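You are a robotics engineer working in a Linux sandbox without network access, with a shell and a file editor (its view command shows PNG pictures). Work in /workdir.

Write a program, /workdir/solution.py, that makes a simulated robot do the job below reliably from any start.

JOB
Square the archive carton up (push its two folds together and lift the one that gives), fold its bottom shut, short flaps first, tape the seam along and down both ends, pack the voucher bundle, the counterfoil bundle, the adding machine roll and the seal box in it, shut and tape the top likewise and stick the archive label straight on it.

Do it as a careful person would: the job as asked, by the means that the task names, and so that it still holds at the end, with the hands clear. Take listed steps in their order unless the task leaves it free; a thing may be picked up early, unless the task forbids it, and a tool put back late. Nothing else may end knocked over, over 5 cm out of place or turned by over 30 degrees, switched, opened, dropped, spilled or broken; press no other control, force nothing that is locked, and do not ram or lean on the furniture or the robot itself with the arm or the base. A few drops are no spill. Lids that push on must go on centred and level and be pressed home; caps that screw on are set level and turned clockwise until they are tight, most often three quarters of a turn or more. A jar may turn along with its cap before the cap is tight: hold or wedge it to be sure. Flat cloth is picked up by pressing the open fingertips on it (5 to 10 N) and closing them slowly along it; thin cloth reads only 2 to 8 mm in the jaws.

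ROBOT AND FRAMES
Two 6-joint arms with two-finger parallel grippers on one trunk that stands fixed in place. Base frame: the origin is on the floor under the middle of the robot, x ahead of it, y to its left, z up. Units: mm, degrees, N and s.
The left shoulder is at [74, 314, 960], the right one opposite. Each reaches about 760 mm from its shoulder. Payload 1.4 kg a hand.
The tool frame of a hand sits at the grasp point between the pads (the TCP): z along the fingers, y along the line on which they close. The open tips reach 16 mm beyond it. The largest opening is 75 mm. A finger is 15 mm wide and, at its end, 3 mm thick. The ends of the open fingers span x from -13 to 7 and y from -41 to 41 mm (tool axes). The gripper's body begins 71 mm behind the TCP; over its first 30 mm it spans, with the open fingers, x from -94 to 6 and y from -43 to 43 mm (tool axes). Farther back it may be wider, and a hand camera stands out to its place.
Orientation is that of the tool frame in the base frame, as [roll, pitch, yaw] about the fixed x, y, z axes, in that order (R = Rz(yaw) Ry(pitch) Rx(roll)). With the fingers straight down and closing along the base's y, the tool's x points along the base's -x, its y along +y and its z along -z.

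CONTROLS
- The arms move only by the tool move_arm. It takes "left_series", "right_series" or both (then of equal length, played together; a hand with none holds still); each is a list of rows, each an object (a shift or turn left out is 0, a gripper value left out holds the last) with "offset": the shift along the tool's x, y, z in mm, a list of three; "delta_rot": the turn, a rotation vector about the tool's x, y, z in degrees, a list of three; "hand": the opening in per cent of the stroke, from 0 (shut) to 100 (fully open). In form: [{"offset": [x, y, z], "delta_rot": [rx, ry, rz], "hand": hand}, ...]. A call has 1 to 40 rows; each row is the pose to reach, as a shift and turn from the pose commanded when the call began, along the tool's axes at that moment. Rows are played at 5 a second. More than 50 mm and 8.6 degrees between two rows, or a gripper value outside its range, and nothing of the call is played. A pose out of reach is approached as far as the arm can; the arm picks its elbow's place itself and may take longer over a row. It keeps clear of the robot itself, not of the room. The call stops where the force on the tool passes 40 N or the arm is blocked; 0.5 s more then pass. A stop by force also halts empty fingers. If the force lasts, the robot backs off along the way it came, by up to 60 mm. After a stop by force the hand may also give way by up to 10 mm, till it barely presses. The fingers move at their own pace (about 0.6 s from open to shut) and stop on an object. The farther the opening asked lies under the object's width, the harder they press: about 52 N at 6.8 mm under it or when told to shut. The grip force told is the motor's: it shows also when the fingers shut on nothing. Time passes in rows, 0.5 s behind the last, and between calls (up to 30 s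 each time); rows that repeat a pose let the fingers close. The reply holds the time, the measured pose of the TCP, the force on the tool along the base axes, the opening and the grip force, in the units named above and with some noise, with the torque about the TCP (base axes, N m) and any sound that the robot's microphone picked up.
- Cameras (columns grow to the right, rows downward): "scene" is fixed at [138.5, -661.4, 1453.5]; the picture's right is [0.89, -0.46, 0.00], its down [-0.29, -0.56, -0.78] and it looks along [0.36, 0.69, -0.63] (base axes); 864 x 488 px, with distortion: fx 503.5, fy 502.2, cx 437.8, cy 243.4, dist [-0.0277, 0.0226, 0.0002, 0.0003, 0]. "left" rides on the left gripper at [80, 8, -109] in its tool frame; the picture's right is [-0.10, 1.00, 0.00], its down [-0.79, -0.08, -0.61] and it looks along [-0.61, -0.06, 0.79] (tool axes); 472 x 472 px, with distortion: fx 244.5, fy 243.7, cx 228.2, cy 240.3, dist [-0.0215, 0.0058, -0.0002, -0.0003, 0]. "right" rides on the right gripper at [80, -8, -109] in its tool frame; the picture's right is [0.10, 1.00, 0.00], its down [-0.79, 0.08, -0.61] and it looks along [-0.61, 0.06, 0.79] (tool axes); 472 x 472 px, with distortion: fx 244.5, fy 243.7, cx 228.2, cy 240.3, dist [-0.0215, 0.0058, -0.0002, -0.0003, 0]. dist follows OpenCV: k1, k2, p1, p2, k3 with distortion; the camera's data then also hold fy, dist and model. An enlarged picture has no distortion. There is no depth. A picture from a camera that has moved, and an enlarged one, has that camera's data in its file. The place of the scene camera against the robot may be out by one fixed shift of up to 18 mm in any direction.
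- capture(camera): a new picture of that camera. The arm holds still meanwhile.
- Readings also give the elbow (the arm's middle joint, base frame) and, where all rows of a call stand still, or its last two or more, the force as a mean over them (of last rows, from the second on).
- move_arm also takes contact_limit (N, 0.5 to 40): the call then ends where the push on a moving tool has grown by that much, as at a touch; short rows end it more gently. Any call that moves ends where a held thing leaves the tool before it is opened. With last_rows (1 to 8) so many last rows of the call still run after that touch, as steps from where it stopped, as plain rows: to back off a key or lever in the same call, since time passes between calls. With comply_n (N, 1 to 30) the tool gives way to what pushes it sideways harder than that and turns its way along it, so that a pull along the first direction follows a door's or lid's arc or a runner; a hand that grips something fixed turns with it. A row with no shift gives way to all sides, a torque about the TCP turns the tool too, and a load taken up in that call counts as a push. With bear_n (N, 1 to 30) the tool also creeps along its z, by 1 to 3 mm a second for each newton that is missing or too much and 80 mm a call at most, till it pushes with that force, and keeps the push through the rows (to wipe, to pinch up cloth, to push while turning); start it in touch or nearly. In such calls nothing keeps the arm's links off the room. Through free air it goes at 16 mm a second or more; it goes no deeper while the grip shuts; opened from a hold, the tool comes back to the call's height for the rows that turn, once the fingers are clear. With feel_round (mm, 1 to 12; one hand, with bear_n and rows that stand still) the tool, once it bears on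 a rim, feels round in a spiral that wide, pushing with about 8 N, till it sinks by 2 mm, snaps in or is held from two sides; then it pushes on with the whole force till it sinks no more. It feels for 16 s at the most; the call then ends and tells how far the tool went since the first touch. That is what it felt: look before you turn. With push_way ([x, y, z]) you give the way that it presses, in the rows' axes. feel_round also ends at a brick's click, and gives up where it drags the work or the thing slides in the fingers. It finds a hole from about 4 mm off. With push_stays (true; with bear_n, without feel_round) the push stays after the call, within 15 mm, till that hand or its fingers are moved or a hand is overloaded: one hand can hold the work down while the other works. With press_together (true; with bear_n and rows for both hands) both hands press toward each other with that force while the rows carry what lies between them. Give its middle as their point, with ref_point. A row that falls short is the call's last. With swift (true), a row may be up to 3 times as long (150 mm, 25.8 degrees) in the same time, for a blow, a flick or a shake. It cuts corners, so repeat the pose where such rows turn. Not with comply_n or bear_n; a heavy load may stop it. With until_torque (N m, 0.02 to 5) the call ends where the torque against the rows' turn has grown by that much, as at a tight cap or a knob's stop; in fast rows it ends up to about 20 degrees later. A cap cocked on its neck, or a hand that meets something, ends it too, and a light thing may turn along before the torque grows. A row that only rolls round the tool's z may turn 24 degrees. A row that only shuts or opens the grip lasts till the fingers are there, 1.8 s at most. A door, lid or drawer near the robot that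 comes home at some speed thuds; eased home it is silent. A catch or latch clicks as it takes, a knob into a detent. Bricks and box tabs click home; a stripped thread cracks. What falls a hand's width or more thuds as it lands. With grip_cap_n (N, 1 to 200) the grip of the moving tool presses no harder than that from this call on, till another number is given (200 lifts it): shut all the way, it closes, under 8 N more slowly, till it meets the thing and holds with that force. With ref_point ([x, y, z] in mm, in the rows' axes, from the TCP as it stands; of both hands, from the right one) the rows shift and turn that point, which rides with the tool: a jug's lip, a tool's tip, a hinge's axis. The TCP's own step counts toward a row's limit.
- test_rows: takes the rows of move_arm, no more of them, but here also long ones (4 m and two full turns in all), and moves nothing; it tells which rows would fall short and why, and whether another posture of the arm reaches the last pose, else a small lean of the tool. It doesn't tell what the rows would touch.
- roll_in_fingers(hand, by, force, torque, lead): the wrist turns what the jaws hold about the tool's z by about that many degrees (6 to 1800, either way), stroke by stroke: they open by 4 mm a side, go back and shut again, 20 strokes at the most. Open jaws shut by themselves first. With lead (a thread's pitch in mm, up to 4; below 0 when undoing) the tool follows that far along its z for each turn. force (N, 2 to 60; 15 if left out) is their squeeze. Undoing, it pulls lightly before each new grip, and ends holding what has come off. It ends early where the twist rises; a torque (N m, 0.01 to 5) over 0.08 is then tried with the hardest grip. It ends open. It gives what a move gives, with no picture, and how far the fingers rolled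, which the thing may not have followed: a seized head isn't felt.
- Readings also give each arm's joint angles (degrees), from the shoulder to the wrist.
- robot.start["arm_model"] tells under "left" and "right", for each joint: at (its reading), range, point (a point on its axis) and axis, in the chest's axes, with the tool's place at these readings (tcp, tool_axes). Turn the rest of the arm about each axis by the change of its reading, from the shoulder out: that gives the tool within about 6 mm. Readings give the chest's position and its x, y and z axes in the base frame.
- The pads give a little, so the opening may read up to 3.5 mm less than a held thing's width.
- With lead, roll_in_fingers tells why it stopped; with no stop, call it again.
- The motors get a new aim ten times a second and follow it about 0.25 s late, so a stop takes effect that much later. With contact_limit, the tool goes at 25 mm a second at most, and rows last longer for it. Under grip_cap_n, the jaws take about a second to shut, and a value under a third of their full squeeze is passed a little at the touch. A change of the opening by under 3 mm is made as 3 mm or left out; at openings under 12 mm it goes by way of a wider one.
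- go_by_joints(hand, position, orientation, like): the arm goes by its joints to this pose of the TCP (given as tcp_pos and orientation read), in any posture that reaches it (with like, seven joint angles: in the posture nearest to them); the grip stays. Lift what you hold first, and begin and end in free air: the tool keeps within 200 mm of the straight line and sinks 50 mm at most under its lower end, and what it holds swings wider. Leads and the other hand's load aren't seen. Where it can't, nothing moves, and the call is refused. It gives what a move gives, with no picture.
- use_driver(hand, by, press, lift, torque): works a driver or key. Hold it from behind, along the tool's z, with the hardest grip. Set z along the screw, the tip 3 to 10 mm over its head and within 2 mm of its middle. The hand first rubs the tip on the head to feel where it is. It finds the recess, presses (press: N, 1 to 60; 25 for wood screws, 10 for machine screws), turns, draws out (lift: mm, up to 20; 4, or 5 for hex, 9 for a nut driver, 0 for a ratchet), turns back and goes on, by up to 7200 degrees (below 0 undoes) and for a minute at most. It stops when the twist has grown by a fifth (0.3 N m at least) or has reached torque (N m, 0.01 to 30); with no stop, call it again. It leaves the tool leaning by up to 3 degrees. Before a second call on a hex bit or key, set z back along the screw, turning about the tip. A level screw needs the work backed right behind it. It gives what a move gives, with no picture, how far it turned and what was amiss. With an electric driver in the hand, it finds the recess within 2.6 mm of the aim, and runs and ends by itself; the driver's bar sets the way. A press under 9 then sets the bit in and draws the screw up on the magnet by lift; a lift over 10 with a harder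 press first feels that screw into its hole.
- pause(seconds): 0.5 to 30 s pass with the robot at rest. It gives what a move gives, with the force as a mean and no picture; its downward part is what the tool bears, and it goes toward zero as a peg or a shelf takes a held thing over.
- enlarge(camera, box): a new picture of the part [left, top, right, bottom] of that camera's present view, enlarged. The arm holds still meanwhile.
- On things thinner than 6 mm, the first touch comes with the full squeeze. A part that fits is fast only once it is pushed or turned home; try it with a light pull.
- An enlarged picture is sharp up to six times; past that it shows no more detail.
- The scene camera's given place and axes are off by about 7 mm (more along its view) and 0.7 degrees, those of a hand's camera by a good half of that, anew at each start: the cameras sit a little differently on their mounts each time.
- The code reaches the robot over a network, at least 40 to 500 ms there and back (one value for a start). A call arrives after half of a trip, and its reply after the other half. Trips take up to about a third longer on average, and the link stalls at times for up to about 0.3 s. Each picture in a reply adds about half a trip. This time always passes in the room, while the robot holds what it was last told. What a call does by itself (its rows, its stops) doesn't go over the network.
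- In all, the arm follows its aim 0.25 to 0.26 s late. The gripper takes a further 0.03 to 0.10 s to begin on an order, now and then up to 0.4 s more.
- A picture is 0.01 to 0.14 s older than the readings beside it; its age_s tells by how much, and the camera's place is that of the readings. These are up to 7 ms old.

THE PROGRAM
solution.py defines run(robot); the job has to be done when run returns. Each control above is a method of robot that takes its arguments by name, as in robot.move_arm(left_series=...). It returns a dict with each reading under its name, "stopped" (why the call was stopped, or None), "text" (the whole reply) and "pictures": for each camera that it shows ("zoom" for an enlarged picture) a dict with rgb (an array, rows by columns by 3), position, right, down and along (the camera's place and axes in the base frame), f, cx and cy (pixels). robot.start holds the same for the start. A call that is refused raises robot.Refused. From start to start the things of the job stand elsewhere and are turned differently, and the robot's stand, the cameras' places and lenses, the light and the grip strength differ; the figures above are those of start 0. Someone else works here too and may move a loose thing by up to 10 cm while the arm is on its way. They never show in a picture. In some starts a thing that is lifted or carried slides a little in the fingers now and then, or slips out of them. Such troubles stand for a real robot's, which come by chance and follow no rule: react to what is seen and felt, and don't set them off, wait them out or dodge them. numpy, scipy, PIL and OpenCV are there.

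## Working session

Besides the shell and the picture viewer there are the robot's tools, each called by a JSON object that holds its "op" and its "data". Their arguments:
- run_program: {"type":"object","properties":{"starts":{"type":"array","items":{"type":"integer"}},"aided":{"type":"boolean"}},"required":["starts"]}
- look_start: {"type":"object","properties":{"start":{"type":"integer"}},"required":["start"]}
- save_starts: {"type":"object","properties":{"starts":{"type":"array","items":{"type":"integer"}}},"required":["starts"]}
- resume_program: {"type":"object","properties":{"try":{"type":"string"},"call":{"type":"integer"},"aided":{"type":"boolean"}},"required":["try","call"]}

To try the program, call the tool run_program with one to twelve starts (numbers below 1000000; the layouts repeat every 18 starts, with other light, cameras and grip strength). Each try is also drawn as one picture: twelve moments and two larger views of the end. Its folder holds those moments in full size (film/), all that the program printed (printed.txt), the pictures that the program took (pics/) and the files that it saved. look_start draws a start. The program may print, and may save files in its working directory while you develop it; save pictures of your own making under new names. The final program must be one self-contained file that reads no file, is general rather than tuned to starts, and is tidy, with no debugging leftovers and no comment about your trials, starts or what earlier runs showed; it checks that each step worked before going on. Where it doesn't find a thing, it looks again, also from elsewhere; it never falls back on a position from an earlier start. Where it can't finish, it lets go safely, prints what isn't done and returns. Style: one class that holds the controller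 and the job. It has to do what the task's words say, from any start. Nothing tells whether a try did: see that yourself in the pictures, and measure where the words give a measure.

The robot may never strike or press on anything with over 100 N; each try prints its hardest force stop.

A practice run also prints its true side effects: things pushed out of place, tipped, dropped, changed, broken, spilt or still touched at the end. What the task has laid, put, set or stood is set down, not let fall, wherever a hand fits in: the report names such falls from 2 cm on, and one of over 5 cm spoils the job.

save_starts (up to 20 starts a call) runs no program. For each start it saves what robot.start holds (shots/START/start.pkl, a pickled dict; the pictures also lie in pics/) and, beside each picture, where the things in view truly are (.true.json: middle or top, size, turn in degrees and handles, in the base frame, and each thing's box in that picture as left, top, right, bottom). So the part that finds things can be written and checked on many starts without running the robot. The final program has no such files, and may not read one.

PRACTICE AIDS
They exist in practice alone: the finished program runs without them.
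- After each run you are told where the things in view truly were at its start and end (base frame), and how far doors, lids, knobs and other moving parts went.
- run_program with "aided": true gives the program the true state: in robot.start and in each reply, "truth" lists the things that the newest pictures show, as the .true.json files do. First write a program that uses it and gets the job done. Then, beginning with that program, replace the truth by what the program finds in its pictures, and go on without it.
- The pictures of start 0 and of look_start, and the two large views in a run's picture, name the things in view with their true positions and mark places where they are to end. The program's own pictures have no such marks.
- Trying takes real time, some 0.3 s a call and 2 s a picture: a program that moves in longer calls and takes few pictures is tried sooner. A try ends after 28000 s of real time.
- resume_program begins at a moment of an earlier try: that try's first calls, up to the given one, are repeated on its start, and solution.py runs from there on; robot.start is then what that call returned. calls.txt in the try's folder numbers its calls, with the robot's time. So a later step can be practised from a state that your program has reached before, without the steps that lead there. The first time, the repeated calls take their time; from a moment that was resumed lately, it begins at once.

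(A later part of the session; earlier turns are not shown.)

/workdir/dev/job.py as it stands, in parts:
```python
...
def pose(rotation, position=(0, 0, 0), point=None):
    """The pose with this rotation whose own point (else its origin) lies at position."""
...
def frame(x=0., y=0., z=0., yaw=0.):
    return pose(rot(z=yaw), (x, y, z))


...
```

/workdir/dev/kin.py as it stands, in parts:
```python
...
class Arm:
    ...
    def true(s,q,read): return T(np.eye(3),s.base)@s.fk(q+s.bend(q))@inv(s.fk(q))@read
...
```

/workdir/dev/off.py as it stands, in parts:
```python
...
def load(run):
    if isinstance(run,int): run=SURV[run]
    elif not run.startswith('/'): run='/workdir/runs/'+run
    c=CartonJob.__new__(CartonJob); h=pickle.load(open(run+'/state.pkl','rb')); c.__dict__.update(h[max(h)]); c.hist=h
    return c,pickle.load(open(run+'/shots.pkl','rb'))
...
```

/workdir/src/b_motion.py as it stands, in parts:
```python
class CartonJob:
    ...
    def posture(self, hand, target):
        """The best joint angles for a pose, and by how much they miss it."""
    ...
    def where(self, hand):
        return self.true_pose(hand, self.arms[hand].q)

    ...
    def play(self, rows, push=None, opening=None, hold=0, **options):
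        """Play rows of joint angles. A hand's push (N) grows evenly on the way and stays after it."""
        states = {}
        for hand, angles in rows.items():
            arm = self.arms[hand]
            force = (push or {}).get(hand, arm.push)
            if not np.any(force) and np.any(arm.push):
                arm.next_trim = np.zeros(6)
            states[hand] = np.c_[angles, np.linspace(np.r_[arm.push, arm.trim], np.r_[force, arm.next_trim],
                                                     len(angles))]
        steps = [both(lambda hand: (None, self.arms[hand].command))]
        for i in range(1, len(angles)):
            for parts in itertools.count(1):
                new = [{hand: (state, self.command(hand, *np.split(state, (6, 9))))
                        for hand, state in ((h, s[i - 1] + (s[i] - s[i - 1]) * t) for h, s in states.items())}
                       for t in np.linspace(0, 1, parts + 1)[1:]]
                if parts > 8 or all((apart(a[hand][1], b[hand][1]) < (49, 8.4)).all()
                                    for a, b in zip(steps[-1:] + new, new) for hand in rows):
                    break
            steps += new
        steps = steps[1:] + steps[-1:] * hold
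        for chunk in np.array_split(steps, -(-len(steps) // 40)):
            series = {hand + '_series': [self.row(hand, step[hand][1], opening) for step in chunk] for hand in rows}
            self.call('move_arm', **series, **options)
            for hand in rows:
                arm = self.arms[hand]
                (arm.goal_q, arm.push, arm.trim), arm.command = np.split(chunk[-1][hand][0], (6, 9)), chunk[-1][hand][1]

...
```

View /workdir/sheet.png

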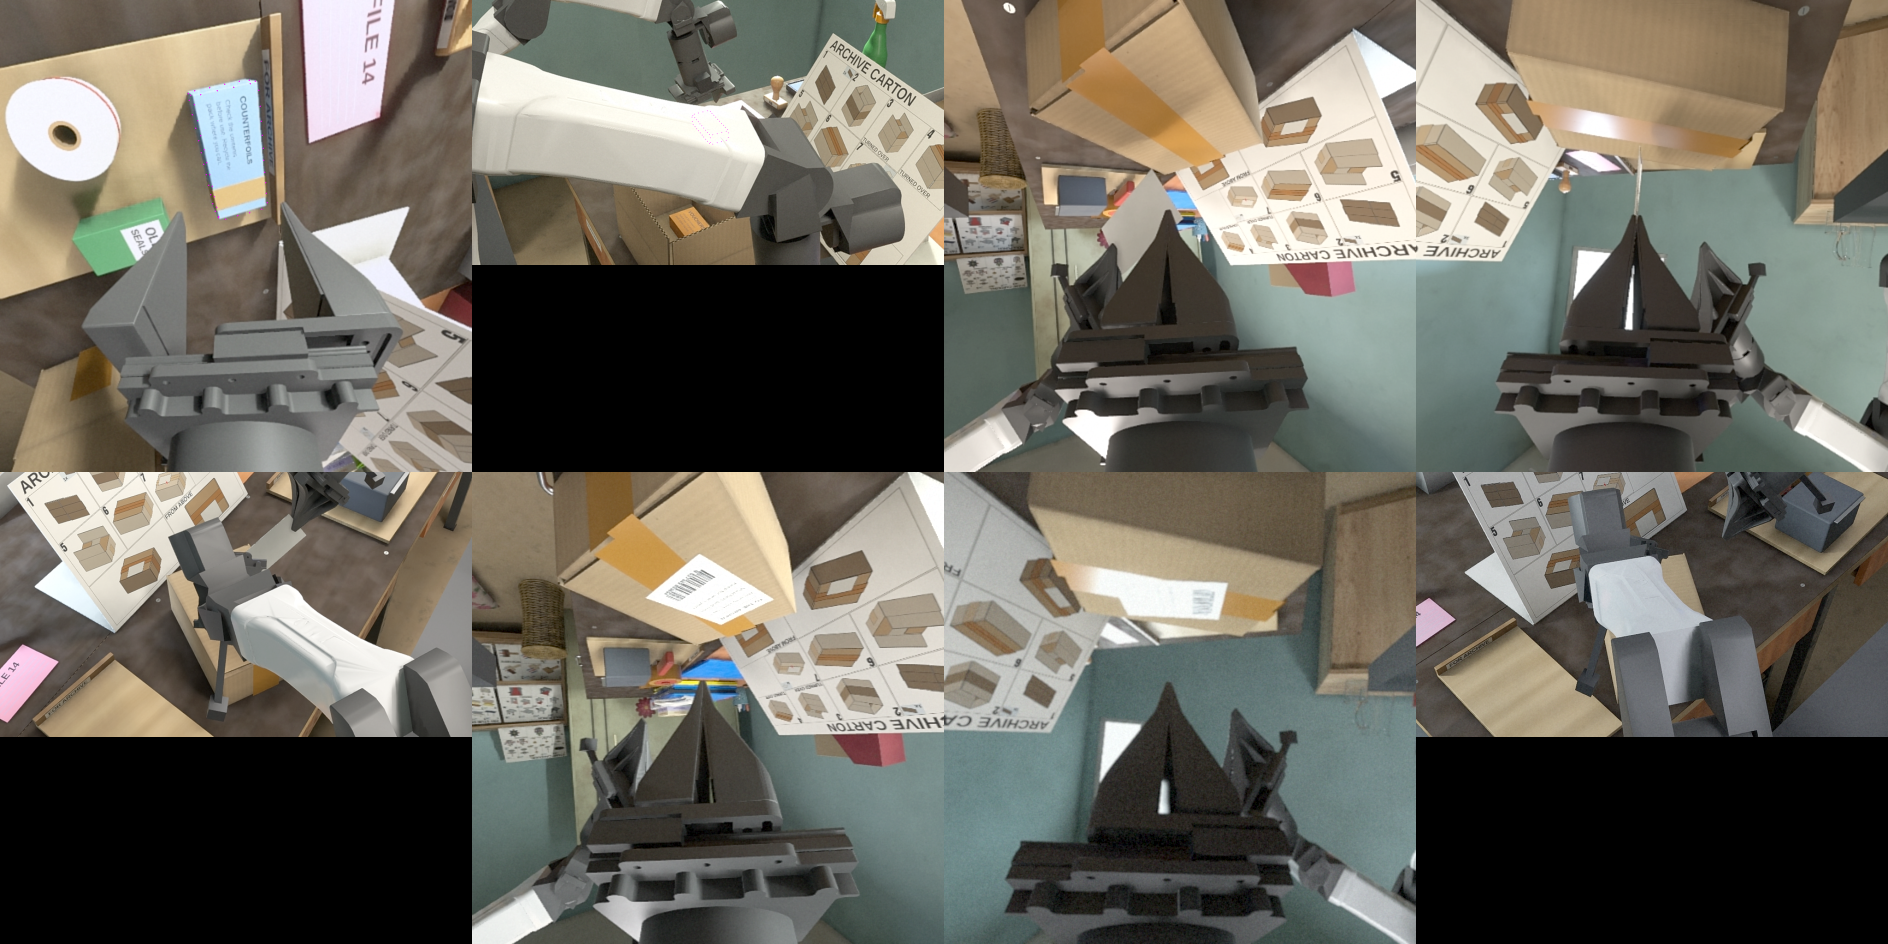

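```bash
cd /workdir; ls shots | tr '\n' ' '; sed -n 1,60p dev/dry2.py; cat > /tmp/v2.py <<'E'
import sys,json; sys.path.insert(0,'/workdir/dev')
from off import *
c,shots=load('083_start0')
print(c.arms['left'].limits, c.arms['left'].q, np.degrees(np.arccos(-c.where('left')[2,2])), c.where('left').round(2))
for a in c.arms.values(): a.base=a.base*0; a.offsets=a.offsets*0
for k in range(18):
    T={}
    for f in glob.glob(f'/workdir/shots/{k}/pics/*.true.json'):
        d=json.load(open(f)); d=d if isinstance(d,list) else d.get('things',d)
        for t in d: T[t['name']]=t
    o=[]
    for n in GOODS:
        if n not in T: o.append('?'); continue
        t=T[n]; x,y,_=t['centre']; yaw=t['yaw']+(90 if n=='seal box' else 0)
        if 'roll' in n: yaw=90
        r=[c.posture('left',frame(x,y,BOARD+22,yaw+a)@pose(np.diag([1.,-1,-1]),(-10,0,0))) for a in (0,180)]
        o.append(f'({x:.0f},{y:.0f},{t["yaw"]:.0f}) '+'/'.join('%.0f'%m[1] for q,m in r))
    print(k,*o,sep='  ')
E
python /tmp/v2.py
```

```text
0 1 10 11 12 13 14 15 16 17 2 3 4 5 6 7 8 9 """dry run over layouts: no vision, reports misses and clearances per step"""
from off import *
import json
def layout(i):
    T={}
    for f in glob.glob(f'/workdir/shots/{i}/pics/*.true.json'):
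        d=json.load(open(f)); d=d if isinstance(d,list) else d.get('things',d)
        for t in d: T[t['name']]=t
    T.setdefault('archive carton',dict(centre=[530,140],yaw=-90)); return T
FOOT={0:675,1:672,3:608,4:704,5:656,7:665,8:625,9:660,13:622,14:607,15:714,16:648}
class Dry(CartonJob):
    def __init__(s,i):
        super().__init__(Fake(i)); s.T=layout(i); s.i=i; s.rep={}; s.step=''
        for a in s.arms.values(): a.flex=0
    def tp(s,n,z,d=90): return frame(*s.T[n]['centre'][:2],z,s.T[n]['yaw']+d)
    def survey(s):
        s.add_obstacle('deck', frame(), ((-150, -500, 600), (150, 500, 890)))
        s.travel(vec(*SURVEY[-1]),vec(*SURVEY[-1]),SHUT); return [None]*20
    def calibrate(s,shots): return LEAFLET
    def level(s,*a): pass
    def capture(s,h): return None
    def enlarge(s,*a): return []
    def locate(s,shots,shape,guess,*a):
        if shape is LABEL_SHAPE: return s.tp('archive label',840),1
        if shape is LEAFLET_SHAPE: return pose(LEAFLET[:3,:3],(FOOT.get(s.i,s.T['archive label']['centre'][0]+240)+80,-100,880)),1
        n=[n for n,g in GOODS.items() if shape[0][1]==g[1]][0]; return s.tp(n,762,90*(n=='seal box')),1
    def search(s,shots,shapes,guess,turn):
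        if shapes[0] is FLAT_SHAPE and 'carton' not in s.places: guess=s.tp('archive carton',750)
        return 1,0,guess
    def grip(s,hand,opening,cap=200):
        super().grip(hand,opening,cap); f=sys._getframe(1)
        if opening==0: s.robot.op[hand]=s.arms[hand].opening=f.f_locals.get('width',{'take_gun':21}.get(f.f_code.co_name,3))
        return s.arms[hand].opening
    def worst(s,key,v,info):
        f=sys._getframe(2)
        while f.f_code.co_name in('move','press','approach','roll','play','plan','travel','fold','<dictcomp>'): f=f.f_back
        k=(f.f_code.co_name,key)
        if v>s.rep.get(k,(-1e9,))[0]: s.rep[k]=(v,info,f.f_lineno)
    def plan(s,ways,*a):
        rows=super().plan(ways,*a)
        for h in rows: s.worst('turn '+h[0],apart(s.true_pose(h,rows[h][-1]),ways[h][-1])[1],'')
        return rows
    def play(s,rows,**o):
        for i in range(1,len(next(iter(rows.values()))),2):
            B=both(lambda h:s.balls(h,rows[h][i] if h in rows else s.arms[h].goal_q)); O=s.obstacles
            for h in rows:
                for n in O:
                    s.obstacles={n:O[n]}; b=B[h]
                    if n in('carton','desk','label') or n=='gun' and h=='right' or n in GOODS and s.step=='pack' or 'board' in n and s.step in('pack','tape_bottom','tape_top'): b=b[2*len(FINGER)+(n=='carton')*len(PALM):]
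                    s.worst(h[0]+' hits '+n.split()[0],-s.clearance(b),'')
            s.obstacles={}; s.worst('arms',-s.clearance(B['left'][16:],B['right']),''); s.obstacles=O
        super().play(rows,**o)
        for h in rows: s.robot.q[h]=s.arms[h].q=s.arms[h].goal_q.copy()
for i in map(int,sys.argv[1:]):
    c=Dry(i); t=time.time()
    for name,step in c.steps():
        c.step=step.__name__
        try: step()
        except RuntimeError as e:
            f=traceback.extract_tb(e.__traceback__); print('  FAIL',name,e,[(x.name,x.lineno) for x in f[1:3]])
[[-148.  -88.    2.  -88.    2. -118.]
 [ 173.  118.  175.   88.  178.  118.]] [  7.6  80.7  17.8  67.   89.9 -87.2] 17.323204985562647 [[  0.1   0.9   0.3 657.9]
 [  1.   -0.1  -0.  264.7]
 [ -0.    0.3  -0.9 795.6]
 [  0.    0.    0.    1. ]]
0  (446,282,-93) 0/0  (643,273,-93) 12/12  (546,322,-93) 0/0  (542,234,-93) 51/2
1  (394,182,-87) 0/0  (592,191,-87) 0/6  (491,230,-87) 0/0  (495,143,-87) 34/0
2  (424,219,-88) 0/0  (622,226,-88) 6/11  (522,267,-88) 0/0  (525,179,-88) 40/0
3  (343,342,-94) 0/0  (541,328,-94) 0/0  (445,379,-94) 0/0  (439,291,-94) 50/0
4  (443,370,-90) 0/0  (641,370,-90) 14/11  (542,414,-90) 0/0  (542,326,-90) 53/1
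5  (656,263,100) 18/13  (460,230,100) 0/0  (565,203,100) 0/0  (551,290,100) 3/46
6  (393,320,-90) 0/0  (591,320,-90) 1/0  (492,364,-90) 0/0  (492,276,-90) 52/0
7  (439,308,-100) 0/0  (634,274,-100) 12/9  (544,334,-100) 0/0  (528,248,-100) 52/0
8  (398,175,-91) 0/0  (596,170,-91) 2/8  (498,216,-91) 0/0  (496,128,-91) 36/0
9  (595,279,76) 0/4  (404,328,76) 0/0  (489,261,76) 0/0  (510,346,76) 0/37
10  (382,305,-89) 0/0  (580,308,-89) 0/0  (480,350,-89) 0/0  (482,262,-89) 49/0
11  (412,263,-82) 0/0  (608,290,-82) 2/6  (504,320,-82) 0/0  (516,233,-82) 40/0
12  (424,220,-89) 0/0  (622,222,-89) 7/11  (523,265,-89) 0/0  (523,177,-89) 41/0
13  (373,224,-99) 0/0  (568,192,-99) 0/0  (477,251,-99) 0/0  (463,165,-99) 46/0
14  (399,183,-90) 0/0  (597,183,-90) 2/7  (497,227,-90) 0/0  (498,139,-90) 37/0
15  (469,326,-93) 0/0  (666,316,-93) 18/17  (570,365,-93) 0/0  (565,277,-93) 56/6
16  (394,282,-99) 0/0  (590,251,-99) 1/0  (499,310,-99) 0/0  (485,223,-99) 53/0
17  (389,392,-87) 0/0  (587,401,-87) 3/0  (486,441,-87) 0/0  (490,353,-87) 51/0
```

```bash
cd /workdir; grep -hE "take_gun|put_gun|FOUND gun" runs/083_start5/log.txt runs/083_start13/log.txt | cut -c1-130 | sed -E 's/ w=[0-9]+\]/]/; s/\.([] ])/\1/g; s/  +/ /g'; for k in 0 1 3 5 8 13; do grep -h "score" runs/083_start$k/log.txt | awk '{printf "%s ", $5}'; echo; done;  for k in 0 1 3 5 8 13; do grep -hE "heard|slide_flat" runs/083_start$k/log.txt | grep -E "snap|thud|slide_flat:...[0-9] l" | sed -E 's/ w=[0-9]+\]/]/; s/ l p.*//; s/move_arm//' | tr '\n' ' '; echo; done
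```

```text
[30 t=48] FOUND gun 0 [ 554.2 -501.5 791 ] -88.2 err [ 4.2 -12.5] -0.2 age 6
[121 t=249] FOUND gun 0 [ 554.2 -503.1 791 ] -88.3 err [ 4.2 -14.1] -0.3 age 0
[122 t=252] take_gun:1235 r p[ 529 -443 799] lag[-2 -2 -4] F[-4 0 1] o42
[124 t=256] take_gun:1240 r p[ 517 -442 923] lag[ 0 -3 2] F[ 3 -0 -4] o22
[168 t=338] put_gun_back:1247 r p[ 530 -445 812] lag[-3 0 -5] F[-0 0 -3] o22
[169 t=339] put_gun_back:1248 r p[ 530 -445 800] lag[-3 -0 -6] F[-1 1 -3] o22
[170 t=340] put_gun_back:1250 r p[ 529 -444 798] lag[-2 -1 -3] F[ 3 -1 -2] o22
[172 t=343] put_gun_back:1252 r p[ 531 -447 872] lag[-3 2 -2] F[-1 1 -2] o42
[299 t=600] FOUND gun 0 [ 556.7 -505.1 791 ] -88.1 err [ 3.7 -14.1] -0.1 age 0
[300 t=604] take_gun:1235 r p[ 530 -446 798] lag[-0 -1 -3] F[ 0 -1 -0] o42
[302 t=607] take_gun:1240 r p[ 518 -445 921] lag[ 2 -1 4] F[-3 0 -5] o22
[346 t=689] put_gun_back:1247 r p[ 533 -447 812] lag[-3 0 -5] F[-0 1 -3] o22
[347 t=690] put_gun_back:1248 r p[ 537 -448 804] lag[ -7 1 -10] F[-0 1 -2] o22
[348 t=692] put_gun_back:1250 r p[ 536 -448 802] lag[-6 1 -7] F[-2 0 1] o22
[350 t=694] put_gun_back:1252 r p[ 533 -448 869] lag[-3 1 1] F[ 0 -0 -0] o42
[30 t=50] FOUND gun 0 [ 510.6 -556.9 791 ] -91.5 err [ 7.6 -4.9] 0.5 age 6
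[121 t=258] FOUND gun 0 [ 510.6 -556.5 791 ] -91.9 err [ 7.6 -4.5] 0.1 age 0
[122 t=262] take_gun:1235 r p[ 490 -497 799] lag[-2 0 -4] F[1 1 1] o42
[124 t=265] take_gun:1240 r p[ 478 -496 923] lag[ 0 -1 2] F[ 2 -2 -4] o22
[169 t=352] put_gun_back:1247 r p[ 490 -496 810] lag[-3 -0 -3] F[ 1 0 -4] o22
[170 t=354] put_gun_back:1248 r p[ 491 -498 802] lag[-4 1 -8] F[-1 -0 -2] o22
[171 t=355] put_gun_back:1250 r p[ 490 -498 798] lag[-2 1 -3] F[-1 0 1] o22
[173 t=357] put_gun_back:1252 r p[ 490 -498 871] lag[-2 1 -1] F[-4 1 -1] o42
[299 t=614] FOUND gun 0 [ 514.5 -557.3 791 ] -91.7 err [ 7.5 -4.3] 0.3 age 0
[300 t=618] take_gun:1235 r p[ 491 -495 796] lag[-0 -2 -1] F[ 3 -0 -0] o42
[302 t=622] take_gun:1240 r p[ 480 -493 923] lag[ 1 -4 2] F[ 0 0 -5] o22
[347 t=708] put_gun_back:1247 r p[ 492 -495 816] lag[-1 -3 -9] F[ 0 -0 -4] o22
[348 t=710] put_gun_back:1248 r p[ 493 -496 805] lag[ -1 -2 -11] F[-0 1 -4] o22
[349 t=711] put_gun_back:1250 r p[ 493 -496 804] lag[-2 -1 -9] F[ 3 -1 -0] o22
[351 t=714] put_gun_back:1252 r p[ 492 -494 876] lag[-1 -3 -6] F[-4 1 -1] o42
0.82 0.57 0.46 0.61 0.65 0.52 0.63 0.59 0.63 0.59 0.49 0.48 0.46 0.46 0.54 0.52 0.52 0.55 0.42 0.45 0.58 
0.84 0.54 0.72 0.60 0.70 0.54 0.64 0.59 0.60 0.54 0.42 0.46 0.44 0.45 0.54 0.46 0.46 0.53 0.39 0.45 0.51 0.55 0.28 0.27 0.31 
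0.88 0.55 0.68 0.61 0.69 0.55 0.64 0.59 0.60 0.61 0.46 0.49 0.43 0.47 0.44 0.50 0.50 0.55 0.42 0.59 0.32 0.24 0.24 0.24 0.26 
0.83 0.56 0.56 0.60 0.64 0.46 0.64 0.56 0.57 0.54 0.43 0.45 0.43 0.45 0.54 0.48 0.45 0.51 0.37 0.53 0.47 0.61 0.40 0.38 0.41 0.43 0.55 0.45 0.83 0.66 
0.87 0.54 0.64 0.64 0.71 0.57 0.68 0.64 0.64 0.63 0.63 0.63 0.44 0.51 0.47 0.47 0.48 0.53 0.54 0.58 0.44 0.66 0.56 0.68 0.47 0.46 0.47 0.46 0.47 0.51 0.83 0.75 
0.82 0.55 0.65 0.59 0.64 0.53 0.62 0.54 0.56 0.45 0.35 0.44 0.40 0.43 0.46 0.43 0.43 0.46 0.38 0.47 0.40 0.59 0.41 0.37 0.37 0.39 0.46 0.38 0.79 0.38 
[163 t=324]   ['heard: snap'] 
[163 t=290]   ['heard: snap'] 
[163 t=293]   ['heard: snap'] 
[162 t=321]   ['heard: snap'] [339 t=671]   ['heard: rip, snap, rip'] [340 t=673]   ['heard: snap'] 
[187 t=320]   ['heard: snap'] [364 t=638]   ['heard: snap, rip'] [365 t=640]   ['heard: snap'] 
[163 t=335]   ['heard: snap'] [311 t=641]   ['heard: snap, rip'] [340 t=690]   ['heard: snap, rip'] [341 t=692]   ['heard: rip, snap'] 
```

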